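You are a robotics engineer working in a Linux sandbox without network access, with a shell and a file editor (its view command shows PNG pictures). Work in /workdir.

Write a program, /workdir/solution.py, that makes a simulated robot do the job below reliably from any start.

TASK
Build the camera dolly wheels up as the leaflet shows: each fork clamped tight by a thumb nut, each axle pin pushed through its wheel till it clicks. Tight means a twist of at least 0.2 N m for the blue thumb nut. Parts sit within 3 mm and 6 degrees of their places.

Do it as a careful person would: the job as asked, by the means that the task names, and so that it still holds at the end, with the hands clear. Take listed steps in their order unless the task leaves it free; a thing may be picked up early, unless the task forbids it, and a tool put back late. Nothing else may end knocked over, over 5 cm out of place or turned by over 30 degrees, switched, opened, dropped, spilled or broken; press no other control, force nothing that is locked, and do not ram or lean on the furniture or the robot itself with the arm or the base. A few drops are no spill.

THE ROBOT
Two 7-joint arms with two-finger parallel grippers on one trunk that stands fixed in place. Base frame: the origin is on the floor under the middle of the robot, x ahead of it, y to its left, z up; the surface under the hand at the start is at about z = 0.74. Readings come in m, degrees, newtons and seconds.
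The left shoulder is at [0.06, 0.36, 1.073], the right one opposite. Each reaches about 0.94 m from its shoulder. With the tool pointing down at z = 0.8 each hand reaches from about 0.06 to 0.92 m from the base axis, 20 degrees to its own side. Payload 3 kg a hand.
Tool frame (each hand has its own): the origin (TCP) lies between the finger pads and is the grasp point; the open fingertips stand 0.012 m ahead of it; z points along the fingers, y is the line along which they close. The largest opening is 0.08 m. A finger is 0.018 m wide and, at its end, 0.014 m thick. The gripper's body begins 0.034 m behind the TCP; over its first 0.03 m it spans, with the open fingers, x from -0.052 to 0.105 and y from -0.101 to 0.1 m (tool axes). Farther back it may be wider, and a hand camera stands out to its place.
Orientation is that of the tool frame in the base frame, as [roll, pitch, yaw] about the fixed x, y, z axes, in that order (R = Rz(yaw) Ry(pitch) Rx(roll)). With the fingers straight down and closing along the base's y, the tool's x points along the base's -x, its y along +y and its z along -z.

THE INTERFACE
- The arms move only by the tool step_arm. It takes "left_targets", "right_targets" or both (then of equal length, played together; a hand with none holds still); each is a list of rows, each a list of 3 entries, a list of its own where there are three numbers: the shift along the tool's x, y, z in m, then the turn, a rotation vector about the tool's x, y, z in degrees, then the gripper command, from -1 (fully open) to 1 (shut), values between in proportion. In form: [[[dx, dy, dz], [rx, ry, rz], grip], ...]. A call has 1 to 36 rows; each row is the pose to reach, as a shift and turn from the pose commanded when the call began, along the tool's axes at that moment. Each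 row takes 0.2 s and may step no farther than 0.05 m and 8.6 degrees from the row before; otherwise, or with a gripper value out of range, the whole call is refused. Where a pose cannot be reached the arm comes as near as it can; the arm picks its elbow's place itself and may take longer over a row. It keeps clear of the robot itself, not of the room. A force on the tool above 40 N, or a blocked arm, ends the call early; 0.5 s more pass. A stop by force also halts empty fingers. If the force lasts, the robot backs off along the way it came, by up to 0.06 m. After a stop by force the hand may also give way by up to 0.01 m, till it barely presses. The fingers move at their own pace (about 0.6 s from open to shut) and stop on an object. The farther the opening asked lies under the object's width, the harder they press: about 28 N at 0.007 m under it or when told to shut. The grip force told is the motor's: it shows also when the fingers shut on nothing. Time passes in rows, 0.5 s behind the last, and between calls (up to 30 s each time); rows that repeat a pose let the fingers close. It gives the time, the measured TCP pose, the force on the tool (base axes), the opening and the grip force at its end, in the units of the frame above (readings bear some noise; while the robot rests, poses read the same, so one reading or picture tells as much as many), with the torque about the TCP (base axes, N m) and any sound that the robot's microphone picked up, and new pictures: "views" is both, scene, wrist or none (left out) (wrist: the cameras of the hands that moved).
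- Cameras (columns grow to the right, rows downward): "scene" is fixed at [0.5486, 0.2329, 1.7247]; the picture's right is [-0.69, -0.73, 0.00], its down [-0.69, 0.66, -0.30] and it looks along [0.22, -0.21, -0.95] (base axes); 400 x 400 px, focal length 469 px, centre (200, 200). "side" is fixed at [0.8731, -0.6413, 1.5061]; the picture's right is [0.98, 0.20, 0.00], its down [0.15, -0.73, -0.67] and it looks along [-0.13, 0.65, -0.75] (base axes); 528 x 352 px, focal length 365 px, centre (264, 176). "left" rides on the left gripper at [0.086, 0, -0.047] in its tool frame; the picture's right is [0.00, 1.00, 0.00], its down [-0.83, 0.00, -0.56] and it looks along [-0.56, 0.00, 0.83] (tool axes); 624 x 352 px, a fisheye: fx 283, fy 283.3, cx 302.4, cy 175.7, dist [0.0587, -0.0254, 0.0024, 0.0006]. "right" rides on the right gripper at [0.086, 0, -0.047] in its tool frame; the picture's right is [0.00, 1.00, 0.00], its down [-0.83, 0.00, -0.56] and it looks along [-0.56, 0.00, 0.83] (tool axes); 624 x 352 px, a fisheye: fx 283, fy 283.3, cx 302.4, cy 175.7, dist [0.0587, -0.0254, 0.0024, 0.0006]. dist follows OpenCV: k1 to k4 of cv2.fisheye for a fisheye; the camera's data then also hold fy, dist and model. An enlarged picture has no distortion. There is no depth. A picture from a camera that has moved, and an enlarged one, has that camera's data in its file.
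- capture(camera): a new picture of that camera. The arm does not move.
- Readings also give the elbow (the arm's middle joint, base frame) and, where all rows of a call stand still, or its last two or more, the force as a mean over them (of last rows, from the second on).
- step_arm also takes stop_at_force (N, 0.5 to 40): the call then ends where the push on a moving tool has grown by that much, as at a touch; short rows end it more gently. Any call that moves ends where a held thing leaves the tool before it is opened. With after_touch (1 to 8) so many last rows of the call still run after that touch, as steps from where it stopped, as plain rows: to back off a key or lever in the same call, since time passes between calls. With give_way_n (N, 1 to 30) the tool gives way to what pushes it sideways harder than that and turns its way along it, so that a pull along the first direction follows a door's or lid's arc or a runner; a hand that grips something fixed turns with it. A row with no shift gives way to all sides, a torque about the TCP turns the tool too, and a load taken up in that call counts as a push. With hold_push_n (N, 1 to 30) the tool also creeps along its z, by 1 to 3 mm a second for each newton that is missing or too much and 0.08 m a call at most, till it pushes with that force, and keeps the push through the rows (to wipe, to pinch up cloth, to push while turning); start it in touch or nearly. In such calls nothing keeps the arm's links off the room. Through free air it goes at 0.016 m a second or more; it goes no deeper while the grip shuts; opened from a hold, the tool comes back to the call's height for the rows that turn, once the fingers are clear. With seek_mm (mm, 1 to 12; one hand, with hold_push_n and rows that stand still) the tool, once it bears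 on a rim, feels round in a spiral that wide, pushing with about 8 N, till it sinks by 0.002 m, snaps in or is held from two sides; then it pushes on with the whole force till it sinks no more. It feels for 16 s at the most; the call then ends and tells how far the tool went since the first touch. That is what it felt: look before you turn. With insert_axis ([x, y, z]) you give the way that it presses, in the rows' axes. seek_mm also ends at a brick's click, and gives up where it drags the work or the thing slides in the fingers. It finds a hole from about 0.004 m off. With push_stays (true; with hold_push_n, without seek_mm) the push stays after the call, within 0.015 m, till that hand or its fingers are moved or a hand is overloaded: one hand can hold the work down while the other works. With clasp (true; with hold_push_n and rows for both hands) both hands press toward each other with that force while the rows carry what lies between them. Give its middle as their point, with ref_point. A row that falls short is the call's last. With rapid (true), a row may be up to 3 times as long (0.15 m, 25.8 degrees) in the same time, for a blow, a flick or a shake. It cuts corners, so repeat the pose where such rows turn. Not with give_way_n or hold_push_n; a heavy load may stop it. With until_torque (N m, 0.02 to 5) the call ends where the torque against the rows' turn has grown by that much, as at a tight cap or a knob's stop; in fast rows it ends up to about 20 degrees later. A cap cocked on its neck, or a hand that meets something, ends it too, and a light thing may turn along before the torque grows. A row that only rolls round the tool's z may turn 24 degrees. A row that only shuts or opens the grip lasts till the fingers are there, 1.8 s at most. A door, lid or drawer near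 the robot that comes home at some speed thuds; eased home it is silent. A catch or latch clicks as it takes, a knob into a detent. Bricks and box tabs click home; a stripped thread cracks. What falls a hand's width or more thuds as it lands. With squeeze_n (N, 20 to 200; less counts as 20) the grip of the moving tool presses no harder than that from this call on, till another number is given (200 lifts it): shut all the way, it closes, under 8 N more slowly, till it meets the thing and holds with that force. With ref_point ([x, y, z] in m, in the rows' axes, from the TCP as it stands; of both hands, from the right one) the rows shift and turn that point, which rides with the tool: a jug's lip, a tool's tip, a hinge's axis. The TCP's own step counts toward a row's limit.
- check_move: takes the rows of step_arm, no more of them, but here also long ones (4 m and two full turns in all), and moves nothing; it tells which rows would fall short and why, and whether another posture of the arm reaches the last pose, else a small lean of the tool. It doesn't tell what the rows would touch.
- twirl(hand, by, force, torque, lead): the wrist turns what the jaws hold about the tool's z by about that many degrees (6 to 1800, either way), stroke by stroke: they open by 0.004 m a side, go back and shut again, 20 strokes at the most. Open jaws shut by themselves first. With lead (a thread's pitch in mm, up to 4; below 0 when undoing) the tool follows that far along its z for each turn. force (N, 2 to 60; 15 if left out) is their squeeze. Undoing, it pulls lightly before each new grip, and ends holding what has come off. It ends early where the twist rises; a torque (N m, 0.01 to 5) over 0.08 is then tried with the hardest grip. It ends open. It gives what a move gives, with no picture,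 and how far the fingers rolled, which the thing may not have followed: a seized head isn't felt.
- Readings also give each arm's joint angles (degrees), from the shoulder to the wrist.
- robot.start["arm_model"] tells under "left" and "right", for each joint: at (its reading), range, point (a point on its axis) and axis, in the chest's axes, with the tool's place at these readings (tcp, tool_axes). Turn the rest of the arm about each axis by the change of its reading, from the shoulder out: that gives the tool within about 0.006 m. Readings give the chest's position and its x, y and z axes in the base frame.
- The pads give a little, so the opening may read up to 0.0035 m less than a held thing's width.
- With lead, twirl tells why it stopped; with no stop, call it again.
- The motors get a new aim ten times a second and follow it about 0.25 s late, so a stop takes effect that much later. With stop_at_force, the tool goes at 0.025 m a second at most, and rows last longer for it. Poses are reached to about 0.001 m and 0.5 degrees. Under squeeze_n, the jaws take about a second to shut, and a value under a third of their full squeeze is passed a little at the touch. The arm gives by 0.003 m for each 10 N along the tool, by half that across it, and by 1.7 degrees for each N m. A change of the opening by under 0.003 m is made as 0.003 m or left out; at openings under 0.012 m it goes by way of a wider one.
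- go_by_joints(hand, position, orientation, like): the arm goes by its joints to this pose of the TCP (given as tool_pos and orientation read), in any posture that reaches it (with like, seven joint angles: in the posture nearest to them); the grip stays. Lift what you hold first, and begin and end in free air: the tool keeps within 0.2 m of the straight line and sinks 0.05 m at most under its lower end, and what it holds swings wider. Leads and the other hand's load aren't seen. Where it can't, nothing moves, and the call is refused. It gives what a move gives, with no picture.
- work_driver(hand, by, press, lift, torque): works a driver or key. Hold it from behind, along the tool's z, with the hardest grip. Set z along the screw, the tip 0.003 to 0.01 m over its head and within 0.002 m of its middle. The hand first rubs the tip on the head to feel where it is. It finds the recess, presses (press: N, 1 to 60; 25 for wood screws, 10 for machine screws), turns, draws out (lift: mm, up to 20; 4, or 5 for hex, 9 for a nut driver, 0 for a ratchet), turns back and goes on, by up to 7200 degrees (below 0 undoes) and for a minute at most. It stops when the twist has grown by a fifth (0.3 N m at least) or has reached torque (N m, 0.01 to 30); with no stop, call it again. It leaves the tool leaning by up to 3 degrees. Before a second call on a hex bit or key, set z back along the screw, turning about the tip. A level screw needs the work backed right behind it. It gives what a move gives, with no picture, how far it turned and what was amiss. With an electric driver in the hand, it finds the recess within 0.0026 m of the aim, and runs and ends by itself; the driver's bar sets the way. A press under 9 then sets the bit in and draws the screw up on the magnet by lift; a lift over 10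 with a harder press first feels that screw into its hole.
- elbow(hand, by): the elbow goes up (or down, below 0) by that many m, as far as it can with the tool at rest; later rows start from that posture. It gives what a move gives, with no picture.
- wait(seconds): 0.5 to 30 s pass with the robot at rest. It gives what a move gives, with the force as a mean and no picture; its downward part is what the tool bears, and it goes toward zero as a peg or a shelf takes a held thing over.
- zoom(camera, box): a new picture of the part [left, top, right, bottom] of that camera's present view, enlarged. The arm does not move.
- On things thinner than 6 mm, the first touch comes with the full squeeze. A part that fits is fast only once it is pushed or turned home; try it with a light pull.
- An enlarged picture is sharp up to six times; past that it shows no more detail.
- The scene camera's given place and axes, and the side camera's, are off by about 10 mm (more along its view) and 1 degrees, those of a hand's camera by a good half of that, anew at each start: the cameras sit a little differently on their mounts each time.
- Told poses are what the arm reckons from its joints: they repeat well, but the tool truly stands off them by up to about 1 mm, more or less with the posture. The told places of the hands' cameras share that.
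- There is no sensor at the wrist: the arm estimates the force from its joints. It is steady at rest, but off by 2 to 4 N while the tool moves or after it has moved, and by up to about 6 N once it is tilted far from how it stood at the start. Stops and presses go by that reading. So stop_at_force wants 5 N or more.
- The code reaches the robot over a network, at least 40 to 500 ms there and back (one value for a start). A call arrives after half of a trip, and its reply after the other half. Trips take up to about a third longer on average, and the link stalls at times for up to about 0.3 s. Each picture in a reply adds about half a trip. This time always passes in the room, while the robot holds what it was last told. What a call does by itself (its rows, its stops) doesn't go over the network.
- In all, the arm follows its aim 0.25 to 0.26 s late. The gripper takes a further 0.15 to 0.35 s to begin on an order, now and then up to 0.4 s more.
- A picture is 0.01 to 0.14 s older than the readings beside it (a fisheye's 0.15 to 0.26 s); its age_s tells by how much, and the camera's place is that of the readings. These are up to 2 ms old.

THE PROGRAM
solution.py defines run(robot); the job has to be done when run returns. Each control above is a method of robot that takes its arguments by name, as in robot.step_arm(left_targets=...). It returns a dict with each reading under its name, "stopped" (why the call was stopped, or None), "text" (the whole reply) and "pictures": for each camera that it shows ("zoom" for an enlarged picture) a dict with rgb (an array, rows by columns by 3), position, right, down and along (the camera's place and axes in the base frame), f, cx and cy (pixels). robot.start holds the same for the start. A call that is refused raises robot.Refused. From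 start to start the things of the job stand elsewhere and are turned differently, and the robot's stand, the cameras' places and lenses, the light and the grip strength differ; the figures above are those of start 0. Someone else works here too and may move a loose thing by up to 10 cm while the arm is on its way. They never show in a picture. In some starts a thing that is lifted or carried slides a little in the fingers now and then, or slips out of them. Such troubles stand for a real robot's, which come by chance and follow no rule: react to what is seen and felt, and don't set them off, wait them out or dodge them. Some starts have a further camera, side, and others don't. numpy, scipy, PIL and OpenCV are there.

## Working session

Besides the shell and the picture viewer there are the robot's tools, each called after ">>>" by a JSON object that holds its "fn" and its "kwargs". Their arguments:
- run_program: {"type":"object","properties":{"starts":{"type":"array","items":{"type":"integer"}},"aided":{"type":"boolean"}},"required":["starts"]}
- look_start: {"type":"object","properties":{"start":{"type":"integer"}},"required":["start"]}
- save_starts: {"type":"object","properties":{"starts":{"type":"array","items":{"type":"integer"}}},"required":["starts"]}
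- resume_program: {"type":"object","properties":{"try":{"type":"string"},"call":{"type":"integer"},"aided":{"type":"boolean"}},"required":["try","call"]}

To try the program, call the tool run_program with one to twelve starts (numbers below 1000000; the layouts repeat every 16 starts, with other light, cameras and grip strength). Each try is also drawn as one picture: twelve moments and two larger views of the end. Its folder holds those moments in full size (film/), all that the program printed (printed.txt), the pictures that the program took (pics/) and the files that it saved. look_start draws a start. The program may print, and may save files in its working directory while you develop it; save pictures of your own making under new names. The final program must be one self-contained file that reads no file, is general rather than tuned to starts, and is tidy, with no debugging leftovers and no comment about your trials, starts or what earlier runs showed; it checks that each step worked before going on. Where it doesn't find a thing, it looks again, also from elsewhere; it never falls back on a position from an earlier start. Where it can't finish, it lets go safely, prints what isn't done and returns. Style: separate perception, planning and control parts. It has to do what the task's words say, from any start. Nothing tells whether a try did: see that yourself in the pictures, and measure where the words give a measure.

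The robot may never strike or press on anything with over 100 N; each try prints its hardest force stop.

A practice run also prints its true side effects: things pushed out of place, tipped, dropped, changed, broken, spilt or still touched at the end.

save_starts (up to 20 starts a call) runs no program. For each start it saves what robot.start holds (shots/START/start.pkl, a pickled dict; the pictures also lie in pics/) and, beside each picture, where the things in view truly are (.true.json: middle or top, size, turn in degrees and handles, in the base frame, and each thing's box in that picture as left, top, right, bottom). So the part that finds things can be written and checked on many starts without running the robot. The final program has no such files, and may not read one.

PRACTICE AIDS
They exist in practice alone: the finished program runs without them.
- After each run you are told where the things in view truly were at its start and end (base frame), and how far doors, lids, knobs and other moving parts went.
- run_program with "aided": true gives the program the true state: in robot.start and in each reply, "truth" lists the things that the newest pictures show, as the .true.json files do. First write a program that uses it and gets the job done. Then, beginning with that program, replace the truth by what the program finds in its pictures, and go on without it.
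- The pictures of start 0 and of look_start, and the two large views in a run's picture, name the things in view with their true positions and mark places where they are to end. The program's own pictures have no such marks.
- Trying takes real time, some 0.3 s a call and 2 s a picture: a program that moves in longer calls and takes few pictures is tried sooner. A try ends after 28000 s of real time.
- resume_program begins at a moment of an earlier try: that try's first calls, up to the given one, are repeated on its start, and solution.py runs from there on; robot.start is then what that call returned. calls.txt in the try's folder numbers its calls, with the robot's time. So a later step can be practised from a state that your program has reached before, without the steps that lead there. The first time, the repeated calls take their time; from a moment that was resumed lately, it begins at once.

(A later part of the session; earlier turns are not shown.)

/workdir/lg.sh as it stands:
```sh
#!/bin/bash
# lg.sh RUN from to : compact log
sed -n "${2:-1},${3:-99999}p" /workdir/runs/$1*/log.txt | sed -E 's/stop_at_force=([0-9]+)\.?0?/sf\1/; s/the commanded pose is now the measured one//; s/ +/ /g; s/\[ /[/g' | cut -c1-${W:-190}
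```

```bash
cd /workdir && W=210 ./lg.sh 033_start39 199 335
```

```text
 281.3 #120 == place_nut right near right
 281.3 #120 == bring right near right
 285.9 #121 r 20 [639.1 -143.7 830.8] hd155/0 F [-2.1 -1.1 -1.2] Tz -0.41 w25.1/31 j7 -128.5 
 288.4 #122 r 8 [639.3 -103.9 793.3] hd-165/0 F [-0.4 -0.3 -0.6] Tz -0.27 w25.1/30 j7 -159.3 
 288.4 #123 held_pose p33 nut 0.65 [-0. -0.3 -0.9 0. 0.3 -0. ] at [639.4 -103.5 775.8] -164.6 col1
 288.4 #123 relocate p33 fork 0.68 [0.1 0.5 -0.2 0. 0. 1.4] at [651.1 -100.4 747.8] -73.3 
 290.2 #124 r 2 [651.3 -101. 787.8] hd-163/0 F [-0.9 0.2 0.6] Tz -0.18 w25.1/31 j7 -160.8 
 291.3 #125 r 2 [651.7 -100.2 781.3] hd-163/0 F [-0.3 0.2 -1.2] Tz -0.19 w25.1/31 j7 -161.3 
 292.8 #126 r 3 sf8 [650.6 -100.6 777.1] hd-163/0 F [0.9 -1.1 1.1] Tz -0.21 w25.1/31 j7 -161.2 TOUCH3 
 297.4 #127 r 20 [651.1 -100.1 776.6] hd54/0 F [-0.2 0.3 2.4] Tz -0.36 w25.1/31 j7 -37.8 
 301.4 #128 r 17 [651.1 -100.8 776.2] hd-66/0 F [-0.9 -0.5 1.8] Tz -0.18 w25.1/31 j7 67.6 
 302.8 #129 r 2 [651.1 -100.7 775.1] hd-66/0 F [-1.3 -1.6 -1.5] Tz -0.15 w35.0/0 j7 67.6 
 304.2 #130 r 4 [651.1 -100.3 815. ] hd-66/0 F [0.5 0. 0.4] Tz -0.41 w35.0/0 j7 69.1 
 304.2 #130 == finish_nut right near right
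 307.5 #131 r 13 [646.8 -137.8 842.6] hd17/0 F [-0.9 -1.5 0.2] Tz -0.19 w35.0/0 j7 -8.5 
 307.5 #132 relocate p34 fork 0.80 [-0.4 -0.6 -0.1 -0. -0. -0.9] at [650.4 -100.2 747.9] -74.2 
 307.5 #132 along_its_way p34 nut 0.78 [0.5 0.1 5.9 -0.2 0.3 -0. ]
 307.5 #132 == grab_nut right near right
 312.7 #133 r 20 [650.2 -106.8 833.7] hd-179/0 F [-0.3 -0.2 -1.4] Tz -0.34 w35.0/0 j7 -152.9 
 314.5 #134 r 6 [650.5 -100.3 806.2] hd-146/0 F [-0.3 -0.7 -0.7] Tz -0.38 w35.0/0 j7 -181.2 
 315.5 #135 r 2 [650.7 -100.3 802. ] hd-146/0 F [-0.3 -1. -0.4] Tz -0.22 w35.0/0 j7 -180.7 
 317.8 #136 r 8 sf8 [650. -100.1 774.5] hd-146/0 F [-0.4 -0.4 -1.1] Tz -0.27 w35.0/0 j7 -180.4 
 319.2 #137 r 2 [650.1 -100.4 774.5] hd-146/0 F [0.4 -1.4 -1.1] Tz -0.26 w25.0/31 j7 -180.5 
 319.2 #137 == screw_nut right 5.9
 319.2 #137 == turn_nut right 9.0
 320.2 #138 r 2 [650.1 -100.4 774.5] hd-146/0 F [0.4 -1.5 -1.2] Tz -0.27 w25.0/31 j7 -180.5 
 321.5 #139 r 11 rapid=True until_torque=0.2 [650.1 -99.9 774.3] hd155/0 F [-1.2 -2.1 -0.4] Tz -0.24 w25.0/31 j7 -129.7 stopped in row 4 (right hand): the torque grew by the amount asked; 
 322.9 #140 r 2 [650.1 -99.9 774.3] hd155/0 F [-0.6 0.3 -1.2] Tz -0.27 w32.9/0 j7 -129.6 
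 323.9 #141 r 2 rapid=True [649.7 -99.2 774.3] hd-153/0 F [0.2 0.2 -0.4] Tz -0.39 w32.9/0 j7 -174.6 
 323.9 #141 == turn_nut right 3.7
 325.4 #142 r 2 [650.3 -100. 774.6] hd-153/0 F [0. -0.6 0.3] Tz -0.43 w25.0/31 j7 -174.5 
 328.0 #143 r 10 rapid=True [650.4 -100.5 773.6] hd-51/0 F [2.3 -1.4 -0.4] Tz -0.47 w25.0/31 j7 49.8 
 329.2 #144 r 2 [650.3 -100.3 773.9] hd-51/0 F [0.3 -0.1 -0.4] Tz -0.42 w32.9/0 j7 49.8 
 331.6 #145 r 9 rapid=True [649.9 -100.7 774.8] hd-179/0 F [-1. -2.4 -0.3] Tz -0.17 w32.9/0 j7 -153.1 
 332.8 #146 r 2 [650. -100.1 774. ] hd-179/0 F [-2.3 -2.9 0.1] Tz -0.12 w25.0/31 j7 -152.5 
 335.4 #147 r 10 rapid=True [650.4 -100.6 773.2] hd-77/0 F [-0.6 -1.7 0.3] Tz -0.37 w24.8/31 j7 72.9 
 336.8 #148 r 2 [650.7 -100.1 773.7] hd-76/0 F [0.6 0.3 -0.7] Tz -0.47 w32.8/0 j7 72.6 
 339.6 #149 r 10 rapid=True [649.8 -100.1 774.4] hd-179/0 F [-0.7 -1. -0.8] Tz -0.32 w32.8/0 j7 -152.0 
 341.2 #150 r 2 [649.9 -100.1 774.7] hd-179/0 F [0.3 -1.3 -0.6] Tz -0.32 w24.8/30 j7 -152.0 
 343.8 #151 r 10 rapid=True [650. -100.3 774. ] hd-76/0 F [-0.2 -0.7 0.5] Tz -0.26 w24.8/31 j7 72.7 
 345.2 #152 r 2 [650.6 -99.6 773.8] hd-76/0 F [-0.5 -1.1 -0.5] Tz -0.23 w32.8/0 j7 72.7 
 347.8 #153 r 10 rapid=True [649.9 -99.7 774.8] hd-179/0 F [0. -0.5 -2.1] Tz -0.35 w32.8/0 j7 -152.3 
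 349.0 #154 r 2 [649.9 -100.1 774.7] hd-179/0 F [-1. 0.4 -1.1] Tz -0.41 w25.1/31 j7 -152.2 
 351.7 #155 r 10 rapid=True [650.1 -100.3 773.9] hd-77/0 F [-2.9 -3.6 0.9] Tz -0.36 w25.1/31 j7 72.6 
 353.6 #156 r 2 [650.6 -99.6 773.9] hd-76/0 F [-0.2 -2.3 1.3] Tz -0.33 w33.1/0 j7 72.3 
 356.4 #157 r 10 rapid=True [649.9 -100. 775. ] hd-179/0 F [-0.9 -1.5 -0.6] Tz -0.32 w33.1/0 j7 -153.3 
 356.4 #157 == turn_nut right 3
 357.8 #158 r 2 [650.7 -100. 774.2] hd-179/0 F [-1. -1.6 -1.8] Tz -0.28 w24.8/30 j7 -153.2 
 360.8 #159 r 10 rapid=True until_torque=0.2 [649.8 -100. 773.4] hd-76/0 F [0.4 -0.5 -2.3] Tz -0.33 w24.8/31 j7 72.7 
 362.2 #160 r 2 [649.8 -100. 773.4] hd-76/0 F [0.5 -0.3 -2.3] Tz -0.32 w32.8/0 j7 72.6 
 364.8 #161 r 10 rapid=True [650.3 -99.2 774.7] hd-178/0 F [-0.3 -0.1 -0.1] Tz -0.42 w32.8/0 j7 -153.7 
 366.0 #162 r 2 [650.1 -99.7 774.4] hd-179/0 F [1.1 -2.1 2. ] Tz -0.34 w24.6/31 j7 -153.1 
 368.4 #163 r 10 rapid=True until_torque=0.2 [649.7 -100. 773.9] hd47/0 F [-3.4 -2.2 -0.3] Tz -0.12 w24.6/31 j7 -37.7 stopped in row 6 (right hand): the torque grew by the amount asked; 
 369.8 #164 r 2 [649.7 -100. 773.9] hd47/0 F [-1.8 -1. -1.4] Tz -0.15 w32.6/0 j7 -37.6 
 371.7 #165 r 6 rapid=True [649.5 -99.5 774.5] hd-158/0 F [1.5 -2.2 -1. ] Tz -0.5 w32.6/0 j7 -170.9 
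 373.1 #166 r 4 [649.3 -100.3 814.2] hd-159/0 F [0.7 -0.9 0.6] Tz -0.3 w32.6/0 j7 -170.9 
 374.5 #167 r 4 [674.5 -129.4 843.4] hd-164/0 F [-0.9 0. -1.1] Tz -0.25 w32.6/0 j7 -169.4 
 374.5 #168 relocate p35 fork 0.76 [-1. -0.8 -0.1 -0. 0. -0.1] at [649.3 -99.4 747.9] -74.2 
 374.5 #168 along_its_way p35 nut 0.84 [0.5 -0. 0.6 0. 0.2 -0. ]
 374.5 #168 ==== advance [1, 2, 1, 1] deck [693.5 -35. ] 105.8
 374.5 #168 == mount left nut [635.6 240.1 740. ] near left
 380.0 #169 r 20 [558.2 -332. 945.2] hd49/0 F [1.2 1.7 -2.5] Tz -0.35 w32.6/0 j7 -45.9 
 382.0 #170 r 7 [519.5 -399.7 960.4] hd0/0 F [0.7 0. 0.5] Tz -0.26 w32.6/0 j7 -3.8 
 384.4 #171 l 9 [635.7 239.6 817.4] hd-15/0 F [1.3 0.7 0.1] Tz -0.07 w37.0/0 j7 -7.1 
 384.4 #172 relocate p36 nut 0.77 [-1.2 -0. 0. 0. 0. 0.1] at [634.4 240.1 740. ] 0.1 col1
 385.9 #173 l 2 [633.8 240.3 783.8] hd-12/0 F [-0.5 -0.9 -1.1] Tz 0.13 w37.0/0 j7 -5.4 
 388.1 #174 l 8 sf8 [634. 240.3 756.2] hd-12/0 F [-0.7 -0.2 0.9] Tz -0.07 w37.0/0 j7 -5.3 
 389.5 #175 l 2 [634. 240.4 756.3] hd-12/0 F [-0.8 0.4 0.8] Tz 0.06 w25.0/31 j7 -5.9 
 390.9 #176 l 4 [634.4 239.8 788.2] hd-12/0 F [1.1 0.8 -1.8] Tz 0.05 w25.0/31 j7 -5.3 
 390.9 #176 == place_nut left near left
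 390.9 #176 == bring left near left
 394.6 #177 l 15 [633. 0.2 792.9] hd16/0 F [0.9 -0.1 1. ] Tz -0.05 w25.0/31 j7 42.1 
 394.6 #178 held_pose p37 nut 0.80 [-0. -0.3 -0.4 0.1 0.4 0. ] at [633.6 0. 776.2] 15.6 col1
 394.6 #178 relocate p37 fork 0.70 [-2.1 0.4 -0.1 -0. -0. -0.7] at [622.4 -5.3 747.9] 105.0 
 396.3 #179 l 2 [622.1 -4.9 786.2] hd15/0 F [1.5 -0.4 0.1] Tz 0.25 w25.0/31 j7 42.4 
 397.3 #180 l 2 [621.7 -5.4 780.5] hd15/1 F [0.5 -0.7 0.3] Tz -0.03 w25.0/31 j7 42.5 
 398.5 #181 l 3 sf8 [621.9 -4.9 776.5] hd15/0 F [0.7 0.2 0.5] Tz 0.09 w25.0/31 j7 42.2 TOUCH3 
 403.2 #182 l 20 [623.4 -3.9 776.1] hd-127/0 F [0.1 3.7 1.8] Tz 0.0 w25.0/31 j7 -81.2 
 406.4 #183 l 13 [623.5 -5.2 775.9] hd142/0 F [2.3 3.5 2.5] Tz 0.2 w25.0/31 j7 -161.5 
 408.2 #184 l 2 [623.5 -5.2 775.9] hd142/0 F [0.2 1.5 -1.4] Tz 0.19 w35.0/0 j7 -161.6 
 409.6 #185 l 4 [622.3 -5.8 814.3] hd142/0 F [-0.3 -1.4 -1.1] Tz -0.21 w35.0/0 j7 -162.4 
 409.6 #185 == finish_nut left near left
 412.1 #186 l 9 [627.4 32.5 842.5] hd-165/0 F [1. 0.5 -0.4] Tz -0.19 w35.0/0 j7 -118.1 
 412.1 #187 relocate p38 fork 0.80 [0.8 -1.1 -0. 0. 0. 0.1] at [623.2 -4.2 748. ] 105.1 
 412.1 #187 along_its_way p38 nut 0.77 [-0.1 -0.1 6.3 -0. 0. -0. ]
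 412.1 #187 == grab_nut left near left
 417.2 #188 l 20 [625.1 6.5 834.5] hd1/0 F [0. -0.1 -1.3] Tz 0.05 w35.0/0 j7 33.1 
 419.8 #189 l 10 [623.5 -4.4 807.1] hd67/0 F [1.6 -1.7 0.1] Tz -0.08 w35.0/0 j7 92.5 
 420.9 #190 l 2 [623.1 -3.3 800.8] hd67/0 F [1.3 -0.1 0.2] Tz 0.05 w35.0/0 j7 92.9 
 423.1 #191 l 8 sf8 [622.8 -4.7 774.5] hd67/0 F [1.1 -0.6 -0.9] Tz -0.05 w35.0/0 j7 92.7 
 424.5 #192 l 2 [623. -4.4 774.6] hd67/0 F [0.6 3.3 -1.6] Tz 0.08 w25.1/31 j7 92.4 
 424.5 #192 == screw_nut left 6.3
 424.5 #192 == turn_nut left 9.4
 425.5 #193 l 2 [623. -4.4 774.6] hd67/0 F [0. 3.7 -1.1] Tz 0.08 w25.1/31 j7 92.4 
 428.3 #194 l 11 rapid=True until_torque=0.2 [622.3 -5.1 774. ] hd144/0 F [-4.4 2.2 -0.5] Tz 0.09 w25.1/31 j7 -157.6 
 429.9 #195 l 2 [622.3 -5.1 774.1] hd144/0 F [-0.4 -0.4 -0.5] Tz 0.11 w33.1/0 j7 -157.7 
 432.5 #196 l 10 rapid=True [623.1 -4.8 774.8] hd42/0 F [0.1 0.6 -0.3] Tz -0.13 w33.1/0 j7 68.1 
 433.7 #197 l 2 [622.4 -5.4 775.1] hd41/0 F [-1.6 -0.3 -0.4] Tz 0.0 w25.1/31 j7 68.0 
 436.8 #198 l 10 rapid=True until_torque=0.2 [623.2 -5.7 774.3] hd144/0 F [-0.7 -1.1 0.3] Tz 0.07 w25.0/31 j7 -158.7 
 438.4 #199 l 2 [623.2 -5.7 774.3] hd144/0 F [-0.1 -0.9 0.3] Tz 0.08 w33.0/0 j7 -158.6 
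 441.0 #200 l 10 rapid=True [623.8 -4.8 775.4] hd42/0 F [0.1 0.8 -1.4] Tz -0.11 w33.0/0 j7 69.0 
 442.2 #201 l 2 [622.4 -5.3 774.1] hd41/0 F [-1.2 0.1 -1.5] Tz 0.16 w24.6/32 j7 68.4 
 444.9 #202 l 10 rapid=True until_torque=0.2 [622.9 -5.3 773.7] hd144/0 F [0.3 0.1 -1. ] Tz 0.04 w24.6/31 j7 -158.4 
 446.2 #203 l 2 [622.8 -5.3 773.7] hd144/0 F [0.3 0. -1. ] Tz 0.02 w32.6/0 j7 -158.4 
 448.9 #204 l 10 rapid=True [622.6 -5.9 774.7] hd42/0 F [0.6 -1.7 -0.5] Tz 0.02 w32.6/0 j7 68.5 
 450.2 #205 l 2 [623.2 -4.8 774.6] hd41/0 F [-0.9 0.6 -0.4] Tz -0.01 w24.8/31 j7 67.9 
 453.2 #206 l 10 rapid=True until_torque=0.2 [622.1 -5. 773.9] hd143/0 F [-1.7 1.6 0.2] Tz 0.13 w24.8/31 j7 -158.9 stopped in row 10 (left hand): the torque grew by the amount asked; 
 454.6 #207 l 2 [622.1 -5. 774. ] hd144/0 F [-1. 1.4 0.1] Tz 0.16 w32.8/0 j7 -158.8 
 457.3 #208 l 10 rapid=True [622.1 -4.1 775.1] hd41/0 F [1.1 -0.6 1. ] Tz -0.03 w32.8/0 j7 68.7 
 457.3 #208 == turn_nut left 3.5
 458.7 #209 l 2 [622.1 -5.1 774.6] hd41/0 F [2. -0.7 1.2] Tz 0.01 w25.1/31 j7 68.0 
 461.3 #210 l 10 rapid=True [622.4 -5.1 774. ] hd144/0 F [1.1 -0.1 0.6] Tz -0.17 w25.1/31 j7 -158.6 
 462.7 #211 l 2 [622.4 -5.1 774. ] hd144/0 F [1.5 -0.2 0.6] Tz -0.15 w33.1/0 j7 -158.5 
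 465.3 #212 l 10 rapid=True [622.6 -5. 774.6] hd41/0 F [0.9 2.1 -1.3] Tz 0.04 w33.1/0 j7 69.0 
 466.7 #213 l 2 [622.4 -4.9 774.5] hd41/0 F [-0.1 2.6 -0.9] Tz -0.11 w24.8/31 j7 68.8 
 469.3 #214 l 10 rapid=True [621.9 -4.8 774.2] hd144/0 F [-0.2 -0.3 -0.1] Tz -0.09 w24.8/31 j7 -158.4 
 470.8 #215 l 2 [622. -4.8 774.3] hd144/0 F [0.9 -0.3 -0.1] Tz -0.07 w32.8/0 j7 -158.3 
 473.6 #216 l 10 rapid=True [622.2 -4.7 775.3] hd41/0 F [0.3 0.9 0.5] Tz 0.0 w32.8/0 j7 69.1 
 475.1 #217 l 2 [622.3 -4.8 775.1] hd41/0 F [1.2 0.1 0.5] Tz 0.02 w24.7/31 j7 69.0 
 477.7 #218 l 10 rapid=True [621.8 -4.8 774.4] hd144/0 F [0.7 -2.9 -0.2] Tz 0.17 w24.7/30 j7 -158.2 
 478.9 #219 l 2 [621.8 -4.8 774.4] hd144/0 F [0.9 -2.1 -0.2] Tz 0.19 w32.8/0 j7 -158.2 
 481.5 #220 l 10 rapid=True [622.6 -4.8 775.4] hd42/0 F [0.7 0.2 -0.1] Tz 0.02 w32.8/0 j7 69.5 
 482.7 #221 l 2 [622.1 -5. 775.3] hd41/0 F [-1.1 1.3 0. ] Tz 0.05 w24.7/31 j7 68.9 
 485.3 #222 l 10 rapid=True [622.2 -4.8 775.4] hd144/0 F [-0.7 -1.6 0.9] Tz 0.26 w24.6/31 j7 -158.0 
 486.9 #223 l 2 [622.2 -4.7 775.4] hd144/0 F [0.5 -0.4 0. ] Tz 0.04 w32.6/0 j7 -158.1 
 489.6 #224 l 10 rapid=True [622.7 -4.3 775.2] hd41/0 F [0.2 0.8 -0.8] Tz 0.05 w32.6/0 j7 69.2 
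 489.6 #224 == turn_nut left 3
 491.0 #225 l 2 [622.3 -4.8 775.2] hd40/0 F [-0.3 1. -0.4] Tz -0.04 w24.7/31 j7 68.6 
 491.9 #226 l 10 rapid=True until_torque=0.2 [621.8 -5. 775. ] hd30/0 F [-0.5 -0.7 -0.2] Tz 0.03 w24.2/31 j7 60.0 stopped in row 2 (left hand): the torque grew by the amount asked; 
 493.2 #227 l 2 [621.8 -5. 775. ] hd30/0 F [0.9 -0.7 -0.4] Tz 0.06 w33.4/0 j7 59.9 
 494.0 #228 l 1 rapid=True [621.7 -5.1 775.1] hd56/0 F [-0.1 -0.2 -0.5] Tz -0.03 w33.4/0 j7 82.4 
 495.4 #229 l 4 [621.5 -5.3 814.9] hd56/0 F [-0.7 0.5 -0.8] Tz 0.03 w33.4/0 j7 82.9 
 497.4 #230 l 7 [600.2 25.7 843.3] hd15/0 F [-0.1 0.1 -1.4] Tz -0.07 w33.4/0 j7 45.0 
 497.4 #231 relocate p39 fork 0.77 [-0.7 1.5 -0. -0. -0. -0.1] at [621.9 -5.3 748. ] 105.0 
 497.4 #231 along_its_way p39 nut 0.77 [-0.1 0.1 -0.3 -0. -0. -0. ]
 497.4 #231 ==== advance [2, 2, 1, 1] deck [692.9 -38. ] 105.0
 497.4 #231 == mount left nut [733.8 159.6 740. ] far left
```

```bash
cd /workdir && for s in 39 40 41 42; do echo == $s; grep -E "along_its_way.* nut|turn_nut|until_torque|screw_nut" runs/033_start$s/log.txt | sed -E 's/.*along_its_way p[0-9]+ nut ([0-9.]+) \[ *([-0-9.]+) +([-0-9.]+) +([-0-9.]+).*/[h\4 s\1]/; s/.*screw_nut (\w+).*/\n\1/; s/.*turn_nut \w+ (.*)/T\1/; s/.*until_torque.*stopped in row ([0-9]+).*/X\1/; s/.*until_torque.*torque grew.*/X/; s/.*until_torque.*/./' | tr '\n' ' ' | sed -E 's/ (left|right)/\n\1/g'; echo; done; grep -m3 "torque grew\|until_torque" runs/033_start39/log.txt; ls runs/033_start39
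```

```text
== 39
[h5.9 s0.78] 
right T9.0 X4 T3.7 T3 . X6 [h0.6 s0.84] [h6.3 s0.77] 
left T9.4 . . . X10 T3.5 T3 X2 [h-0.3 s0.77] [h6.1 s0.67] 
left T9.2 . . . . . X5 T3.7 T3 X2 [h-0. s0.76] [h5.8 s0.78] 
right T8.9 . . . . X4 T3.5 T3 X2 [h-0.6 s0.74] 
== 40
[h5.5 s0.82] 
left T8.6 X3 T4.7 T3 . . X3 [h0.4 s0.79] [h6.5 s0.84] 
left T9.6 . X10 T4.6 T3 X7 [h-0.4 s0.73] [h6.7 s0.82] 
right T9.8 . X8 T4.7 T3 X10 [h-0.9 s0.78] [h6. s0.79] 
right T9.1 . . . . . . . X6 T4.7 T3 X2 [h-0.8 s0.78] 
== 41
[h6.7 s0.80] 
right T9.8 . . . . . . . . X4 T5.6 T3 X2 [h-0.7 s0.83] [h6.2 s0.78] 
right T9.3 . . . . . . . X7 T5.7 T3 X2 [h-0.2 s0.84] [h6.8 s0.85] 
left T9.9 . . . . . . . X7 T5.6 T3 X2 [h-0.9 s0.79] [h6.4 s0.73] 
left T9.5 . . . . . . . X7 T5.6 T3 X2 [h-1.1 s0.76] 
== 42
[h6.4 s0.80] 
right T9.6 X6 T2.0 T3 . . . [h1.3 s0.89] 
right T4.4 . . X8 T2.0 T3 X2 [h-0.6 s0.89] [h6.3 s0.75] 
right T9.4 . X3 T2.0 T3 X5 [h3.2 s0.82] 
right T6.2 X10 T2.0 T3 . X3 [h-0.2 s0.80] [h6.5 s0.83] 
left T9.6 . . X5 T2.0 T3 . X7 [h0.4 s0.85] [h5.8 s0.80] 
left T8.9 . . . . X3 T2.0 T3 X4 [h0.2 s0.86] 
 321.5 #139     r 11 rapid=True until_torque=0.2 [650.1 -99.9 774.3] hd155/0 F [-1.2 -2.1 -0.4] Tz -0.24 w25.0/31 j7 -129.7 stopped in row 4 (right hand): the torque grew by the amount asked; the commanded pose is now the measured one 
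 360.8 #159     r 10 rapid=True until_torque=0.2 [ 649.8 -100.   773.4] hd-76/0 F [ 0.4 -0.5 -2.3] Tz -0.33 w24.8/31 j7 72.7  
 368.4 #163     r 10 rapid=True until_torque=0.2 [ 649.7 -100.   773.9] hd47/0 F [-3.4 -2.2 -0.3] Tz -0.12 w24.6/31 j7 -37.7 stopped in row 6 (right hand): the torque grew by the amount asked; the commanded pose is now the measured one 
calls.txt
film
film.png
log.txt
ov
pics
printed.txt
recs.pkl
solution.py
states
```

```bash
cd /workdir && n=$(grep -n "slipped" runs/033_start40/log.txt | head -1 | cut -d: -f1); W=200 ./lg.sh 033_start40 $((n-10)) $((n+130))
```

```text
 905.5 #369 r 20 [827.9 -232. 854.5] hd31/0 F [-1.5 -0.4 -1.9] Tz -0.12 w30.0/0 j7 -21.7 
 907.5 #370 r 5 [836.2 -255.4 855.7] hd-0/0 F [-1. -2.1 -0.9] Tz -0.12 w30.0/0 j7 6.6 
 907.5 #371 relocate p45 wheel 0.96 [-2. -3.5 -0.1 -0. 0. -0.5] at [839.2 -258.1 770.9] 88.9 col1
 910.2 #372 r 2 [838.7 -257.6 822.1] hd-1/0 F [-1.6 -0.9 -1.6] Tz -0.01 w30.0/0 j7 7.5 
 913.0 #373 r 9 sf8 [839.5 -257.7 794.4] hd-1/0 F [0.7 -1.2 -1.9] Tz -0.03 w30.0/0 j7 7.3 
 914.8 #374 r 2 [839.6 -257.7 794.5] hd-1/0 F [0.8 -1.3 -1.5] Tz 0.0 w17.6/28 j7 6.8 
 916.5 #375 r 4 [839.9 -258.4 825.4] hd-1/0 F [-0.6 -1.5 -1.6] Tz -0.02 w17.6/28 j7 6.8 
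 916.5 #375 == place_wheel right near right
 916.5 #375 == bring right near right
 919.0 #376 r 12 [736.1 -196.3 860. ] hd5/0 F [-1.3 -2.1 -1.7] Tz -0.05 w0.0/21 j7 7.2 stopped in row 8 (right hand): the held thing left the tool; 
 919.0 #376 !! bring a wheel slipped from the fingers
 919.0 #376 == free_hand
 919.0 #376 == find_deck
 921.7 #377 r 9 [616.7 -1.4 952.5] hd-30/0 F [2.4 -1.9 -1.8] Tz -0.01 w79.9/0 j7 61.2 
 921.7 #378 detect p46 deck 8.6s 0.32[699.3 -46.6 748. ]/98/t0 0.14[832.2 -158.2 748. ]/175/t0
 936.2 #379 r 20 [739.6 -97.1 978.7] hd127/7 F [-2.5 -0.6 -0.8] Tz -0.15 w79.9/0 j7 -95.5 
 937.6 #380 r 2 [745.9 -102.2 979.5] hd135/8 F [-0.3 -0.8 -1.5] Tz -0.12 w79.9/0 j7 -103.2 
 937.6 #381 detect p47 deck 7.5s 0.32[697.9 -47.6 748. ]/99/t0
 950.2 #382 r 17 [533.6 -123. 970.2] hd25/12 F [0.5 -0.1 -3.4] Tz -0.01 w79.9/0 j7 2.6 
 950.2 #383 detect p48 deck 10.7s 0.26[698.6 -46.8 748. ]/99/t0
 963.9 #384 r 7 [609.3 -48.2 1037.7] hd0/10 F [-0.3 -3.1 -1.3] Tz -0.14 w79.9/0 j7 28.9 
 963.9 #385 detect p49 deck 6.9s 0.30[699.6 -46.5 748. ]/99/t0 0.12[830.8 -172. 748. ]/3/t0
 974.4 #386 r 10 [642.4 -160.3 1046.5] hd65/5 F [-0.5 -3.2 -3.2] Tz -0.1 w79.9/0 j7 -41.0 
 974.4 #387 detect p50 deck 7.5s 0.26[698.9 -46.3 748. ]/97/t0
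 974.4 #387 !! find_deck the deck was not found
 974.4 #387 == free_hand
 974.4 #387 == find_deck
 986.1 #388 r 14 [617.6 -2.2 951.4] hd-30/0 F [-1.1 -2.8 -1. ] Tz -0.16 w79.9/0 j7 65.1 
 986.1 #389 detect p51 deck 8.2s 0.31[699.5 -46.7 748. ]/98/t0 0.21[819.8 -313.4 748. ]/0/t0
1000.1 #390 r 20 [738.7 -96.3 979.6] hd128/8 F [-1. -0.6 -1.7] Tz -0.11 w79.9/0 j7 -92.3 
1001.5 #391 r 2 [745.2 -101. 981.1] hd135/8 F [-0.8 -1. -2.4] Tz 0.06 w79.9/0 j7 -100.0 
1001.5 #392 detect p52 deck 7.2s 0.34[697.6 -47.4 748. ]/98/t0
1001.5 #392 ==== advance [2, 2, 2, 2] deck [697.6 -47.4] 99.0
1001.5 #392 == search wheel 
1013.8 #393 r 17 [713.9 -249.7 880.8] hd25/12 F [-0.4 -1.9 -2.8] Tz -0.03 w79.9/0 j7 -15.3 
1013.8 #394 detect_stray p53 wheel 7.4s 0.27[757.8 -239.1 771. ]/13/t0 0.77[757.7 -236.8 756.8]/-112/t88
1013.8 #394 -> search True
1013.8 #394 ==== advance [2, 2, 2, 2] deck [697.6 -47.4] 99.0
1013.8 #394 == mount right wheel [836.7 -305.6 771. ] near right
1024.2 #395 r 6 [836.5 -305.6 854.7] hd-2/0 F [0.6 -1.3 -1.2] Tz 0.03 w30.9/0 j7 5.7 
1024.2 #396 relocate p54 wheel 0.84 [-2.1 0.2 -0. -0. 0. 1.1] at [836.5 -307.7 771. ] 89.3 col1
1026.4 #397 r 2 [836.8 -308. 822.1] hd-1/0 F [-2.5 -2.9 -1.9] Tz 0.02 w30.9/0 j7 4.8 
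1029.2 #398 r 9 sf8 [836.9 -307.5 794.7] hd-1/0 F [-1.4 -0.9 -0.7] Tz -0.01 w30.9/0 j7 4.8 
1031.0 #399 r 2 [836.9 -307.6 794.6] hd-1/0 F [-0.4 -2.7 -1.3] Tz -0.03 w17.6/28 j7 4.6 
1032.7 #400 r 4 [836.5 -307.6 826.6] hd-1/0 F [0. -0.6 -3.7] Tz -0.06 w17.6/28 j7 4.6 
1032.7 #400 == place_wheel right near right
1032.7 #400 == bring right near right
1036.2 #401 r 13 [677.5 -156.1 845.1] hd9/0 F [1.3 -0.5 -3. ] Tz -0.07 w17.6/28 j7 11.9 
1036.2 #402 held_pose p55 wheel 0.88 [0.1 -0. 0.2 -0. 0. -0. ] at [677.2 -156.2 821.6] 98.7 col1
1036.2 #402 relocate p55 fork 0.54 [-1.3 -2.1 0. 0. -0. 1. ] at [643.9 -105.2 748. ] -80.1 
1038.9 #403 r 2 [653.5 -159.2 844.9] hd10/0 F [0.8 -2.2 -3.5] Tz -0.07 w17.6/28 j7 10.8 
1040.3 #404 r 2 [654.3 -159.5 838.6] hd10/0 F [1.3 -0.7 -3.4] Tz -0.06 w17.6/29 j7 11.2 
1043.5 #405 r 11 sf8 [653.3 -159.3 803.7] hd10/0 F [-0.1 -0.8 -2.8] Tz -0.05 w17.6/28 j7 11.5 TOUCH11 
1045.2 #406 r 2 [653.3 -159.3 803.7] hd10/0 F [0.4 -0.9 -2.7] Tz -0.06 w27.7/0 j7 11.5 
1047.0 #407 r 4 [653.5 -159.2 843.8] hd10/0 F [-1.2 -1.2 -4.8] Tz -0.04 w27.7/0 j7 11.2 
1047.0 #407 == finish_wheel right near right
1048.3 #408 r 2 [635. -142.5 843.2] hd10/0 F [0.3 -1.1 -2.9] Tz -0.1 w27.7/0 j7 13.4 
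1048.3 #409 relocate p56 fork 0.70 [-1. 0.5 0. 0. -0. 0. ] at [644.2 -104.1 748. ] -80.0 
1048.3 #409 along_its_way p56 wheel 0.72 [0.2 -0. -0.5 0. 0.1 0.2]
1048.3 #409 ==== advance [2, 3, 2, 2] deck [694.7 -44.4] 100.0
1048.3 #409 == mount left wheel [832.6 216.9 771. ] near left
1052.8 #410 r 12 [519.9 -400. 958.9] hd0/0 F [0.8 -0.9 -3.8] Tz -0.03 w27.7/0 j7 -4.5 
1056.3 #411 l 12 [832.8 216.5 855. ] hd-31/0 F [-0.3 1.2 -0.7] Tz -0.01 w30.0/0 j7 -20.7 
1056.3 #412 relocate p57 wheel 0.78 [1.4 -1.4 -0. 0. -0. 0.9] at [834.6 217.4 771. ] 60.0 col1
1058.6 #413 l 2 [830.9 219.7 822.5] hd-30/5 F [-1. 1.4 0.7] Tz 0.0 w30.0/0 j7 -21.5 
1061.3 #414 l 9 sf8 [832.5 218.6 793.2] hd-30/5 F [-0.7 0.8 0.8] Tz -0.08 w30.0/0 j7 -21.3 
1063.1 #415 l 2 [832.5 218.6 793.4] hd-30/5 F [-0.8 0.8 0.8] Tz -0.05 w17.6/28 j7 -21.3 
1064.8 #416 l 4 [832.1 217.7 825.6] hd-30/5 F [-0.3 0.7 0. ] Tz -0.15 w17.6/29 j7 -21.2 
1064.8 #416 == place_wheel left near left
1064.8 #416 == bring left near left
1068.8 #417 l 15 [638.3 53.3 844.3] hd10/0 F [-0.9 0.8 -0.6] Tz -0.17 w17.6/28 j7 33.7 
1068.8 #418 held_pose p58 wheel 0.88 [0.1 -0. -0.1 -0. -0. -0.1] at [638.8 53.6 821.6] 99.5 col1
1068.8 #418 relocate p58 fork 0.63 [-0.9 -6.8 0.1 -0. 0. -1.2] at [633.8 -5.3 748.1] 98.8 
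1071.4 #419 l 2 [625.2 48.8 843.9] hd9/0 F [0.3 0.6 -0.6] Tz 0.04 w17.6/29 j7 33.7 
1072.8 #420 l 2 [625.3 48.8 838.8] hd9/0 F [0.1 0.2 0.2] Tz 0.1 w17.6/28 j7 33.6 
1076.0 #421 l 12 sf8 [624.9 49.1 802.9] hd9/0 F [-0.5 1.4 1.5] Tz -0.01 w17.6/28 j7 33.3 TOUCH12 
1077.6 #422 l 2 [624.9 49.1 802.9] hd9/0 F [-0.3 1.3 1.7] Tz -0.01 w27.7/0 j7 33.3 
1079.3 #423 l 4 [624.4 49.5 842.4] hd9/0 F [-0.2 0.3 -0.5] Tz -0.04 w27.7/0 j7 33.8 
1079.3 #423 == finish_wheel left near left
1080.7 #424 l 2 [614.2 27.4 843.7] hd9/0 F [0.3 0. 0.1] Tz 0.06 w27.7/0 j7 36.2 
1080.7 #425 relocate p59 fork 0.73 [-0.3 -0.2 0.1 -0. -0. -0.1] at [634. -5.6 748.1] 98.7 
1080.7 #425 along_its_way p59 wheel 0.92 [-0.3 0. -0.5 -0. -0.5 0.2]
1080.7 #425 ==== advance [3, 3, 2, 2] deck [700.9 -46. ] 98.7
1080.7 #425 == mount left wheel [861. 258.6 771. ] far left
1085.0 #426 l 11 [848.9 265.8 854.6] hd-32/10 F [-0.2 0.4 0.7] Tz -0.05 w30.7/0 j7 -27.7 
1085.0 #427 relocate p60 wheel 0.93 [1. 0. 0. -0. -0. -0.3] at [861.5 259.5 771. ] 58.4 col1
1087.2 #428 l 2 [853.6 263.9 820. ] hd-31/10 F [-1.4 1.9 0.2] Tz 0.07 w30.7/0 j7 -27.6 
1089.7 #429 l 8 sf8 [858.5 261.6 793.9] hd-31/10 F [-0.1 1.2 0.1] Tz -0.14 w30.7/0 j7 -27.5 
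1091.5 #430 l 2 [858.5 261.7 794.1] hd-32/10 F [0.2 0.9 0.5] Tz -0.05 w17.6/28 j7 -28.0 
1093.2 #431 l 4 [858.1 261.8 826.2] hd-32/10 F [0.5 0.8 -0.5] Tz 0.02 w17.6/28 j7 -27.8 
1093.2 #431 == place_wheel left far left
1093.2 #431 == bring left far left
1096.7 #432 l 13 [767.3 69.1 845.7] hd9/0 F [-0.3 0.5 -0.2] Tz 0.12 w17.6/28 j7 28.3 
1096.7 #433 held_pose p61 wheel 0.85 [-0.1 0. -0.7 0. 0.1 0.2] at [766.9 68.8 821.7] 98.8 col1
1096.7 #433 relocate p61 fork 0.66 [-2.7 0.7 0. 0. -0. 0. ] at [752.4 9.7 748. ] 98.7 
1099.5 #434 l 2 [744.8 64.2 846.3] hd9/0 F [0.1 0.5 0.3] Tz 0.12 w17.6/28 j7 29.9 
1100.9 #435 l 2 [744.3 65. 839.6] hd9/0 F [-0.2 1.3 1.5] Tz -0.02 w17.6/28 j7 29.4 
1104.0 #436 l 11 sf8 [745.4 63.9 803.2] hd9/0 F [0.5 0.3 6.1] Tz -0.05 w17.6/28 j7 29.5 
1106.2 #437 l 2 [745.5 63.8 803.2] hd9/0 F [-0.3 0.2 1.1] Tz -0.04 w27.7/0 j7 29.6 
1108.0 #438 l 4 [744.5 63.7 840.5] hd9/0 F [-0.2 1.1 -0.3] Tz -0.2 w27.7/0 j7 29.7 
1108.0 #438 == finish_wheel left far left
1109.3 #439 l 2 [731.9 42.6 842.3] hd9/0 F [-0.2 0. 0.7] Tz 0.0 w27.7/0 j7 31.4 
1109.3 #440 relocate p62 fork 0.71 [-0. -0.3 0.1 -0. -0. -0.1] at [752.7 9.7 748.1] 98.7 
1109.3 #440 along_its_way p62 wheel 0.57 [-0.2 0.1 -0.6 -0. 0.1 0.2]
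1115.3 #441 l 20 [759.6 46.1 843.3] hd-155/0 F [-0.2 0.2 1.1] Tz 0.06 w27.7/0 j7 -121.2 
1116.8 #442 l 3 [762.4 46.2 843.1] hd-172/0 F [-1.5 0.7 -0.4] Tz -0.19 w27.7/0 j7 -137.1 
1116.8 #443 relocate p63 fork 0.74 [0.1 -0.6 0.1 0. -0. -0. ] at [753.3 9.9 748.1] 98.6 
1116.8 #443 along_its_way p63 wheel 0.66 [-0.2 0.1 -0.7 -0. -0.1 0.2]
1116.8 #443 ==== advance [3, 3, 3, 2] deck [701.5 -48.5] 98.6
1116.8 #443 == make_way wheel
1116.8 #443 == shift wheel 
1126.2 #444 l 20 [553.7 348.8 951.7] hd-24/0 F [-0.9 0. 0.1] Tz 0.16 w27.7/0 j7 -22.4 
1128.0 #445 l 4 [519.2 399.3 960.3] hd0/0 F [0.1 -0.3 0. ] Tz -0.12 w27.7/0 j7 -5.5 
1131.1 #446 r 11 [731.6 -231.5 821. ] hd-8/25 F [0.9 0. -0.7] Tz -0.2 w62.7/0 j7 35.0 
1131.1 #447 relocate p64 wheel 0.92 [0.5 -0.1 -0.5 0. 0.8 0.3] at [757.4 -236.5 756.3] -130.1 col1
1135.5 #448 r 4 [750.5 -236.9 791.3] hd5/15 F [1.1 -0.3 -0.8] Tz -0.09 w62.7/0 j7 14.2 
1138.2 #449 r 9 sf8 [755.9 -236.2 767.8] hd5/15 F [0.6 -1.9 -3.2] Tz -0.03 w62.7/0 j7 14.6 TOUCH9 
1139.7 #450 r 3 sf8 [756. -236.2 767.7] hd5/15 F [-1.4 -0.9 -2.4] Tz -0.13 w62.7/0 j7 14.6 TOUCH3 
1139.7 #450 !! shift the fingers met something on the way to a wheel
1139.7 #450 == free_hand
1141.2 #451 r 3 [747.7 -236.8 796.2] hd5/15 F [-0.3 -0.7 -3. ] Tz -0.14 w62.7/0 j7 14.4 
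1141.2 #451 == find_deck
1144.3 #452 r 10 [647.2 -45.5 964.5] hd-0/10 F [-1.1 -2.8 -2. ] Tz -0.18 w79.7/0 j7 28.8 
1144.3 #453 detect p65 deck 7.1s 0.30[699.5 -46.5 747.9]/99/t0 0.14[710.5 -186.5 748. ]/88/t0
1154.7 #454 r 10 [664.6 -123.7 976.6] hd65/5 F [1.6 -2.4 -2.5] Tz 0.0 w79.7/0 j7 -36.0 
1154.7 #455 detect p66 deck 9.8s 0.30[698.7 -47.2 748. ]/99/t0
1167.9 #456 r 14 [593.8 16. 1001.7] hd-30/0 F [-0.8 -1.7 -1.9] Tz -0.03 w79.7/0 j7 67.6 
1167.9 #457 detect p67 deck 8.6s 0.28[700.3 -46.4 748. ]/99/t0 0.10[832. -167.6 748. ]/3/t0
1181.6 #458 r 20 [760.4 -112.5 1033.4] hd127/8 F [0.3 -1.5 -1.4] Tz -0.1 w79.7/0 j7 -96.2 
1183.0 #459 r 2 [769.2 -118.5 1034.1] hd135/8 F [-1.4 -0.4 -4.3] Tz -0.07 w79.7/0 j7 -104.3 
1183.0 #460 detect p68 deck 7.0s 0.33[697.3 -47.5 748. ]/99/t0
1183.0 #460 ==== advance [3, 3, 3, 2] deck [697.3 -47.5] 99.1
1183.0 #460 == make_way wheel
1183.0 #460 == shift wheel 
1198.6 #461 r 15 [746. -259.5 819.8] hd65/25 F [-2.2 -3.2 -2.2] Tz -0.09 w62.7/0 j7 -73.0 
1198.6 #462 relocate p69 wheel 0.88 [0.1 0.8 -0.5 -0.1 -0.1 1.1] at [758. -235.7 756.2] -59.7 col1
1205.3 #463 r 17 [774.1 -239.4 823.6] hd165/15 F [-0.5 -2. -2.1] Tz -0.15 w62.7/0 j7 -147.6 
1205.3 #464 relocate p70 wheel 0.82 [0.6 -1.2 -0.4 0. 1.2 0.3] at [756.7 -235.7 755.6] 64.5 col1
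1209.5 #465 r 3 [763.2 -237.3 789.8] hd169/15 F [-0.6 -2.6 -2.9] Tz -0.16 w62.7/0 j7 -150.7 
1212.2 #466 r 8 sf8 [758.5 -236.1 766.9] hd169/15 F [-0.9 -1.9 -1.9] Tz -0.03 w62.7/0 j7 -150.3 TOUCH8 
1213.8 #467 r 3 sf8 [758.5 -236. 766.9] hd169/15 F [1.7 -2.9 -2.8] Tz -0.08 w62.7/0 j7 -150.3 TOUCH3 
```

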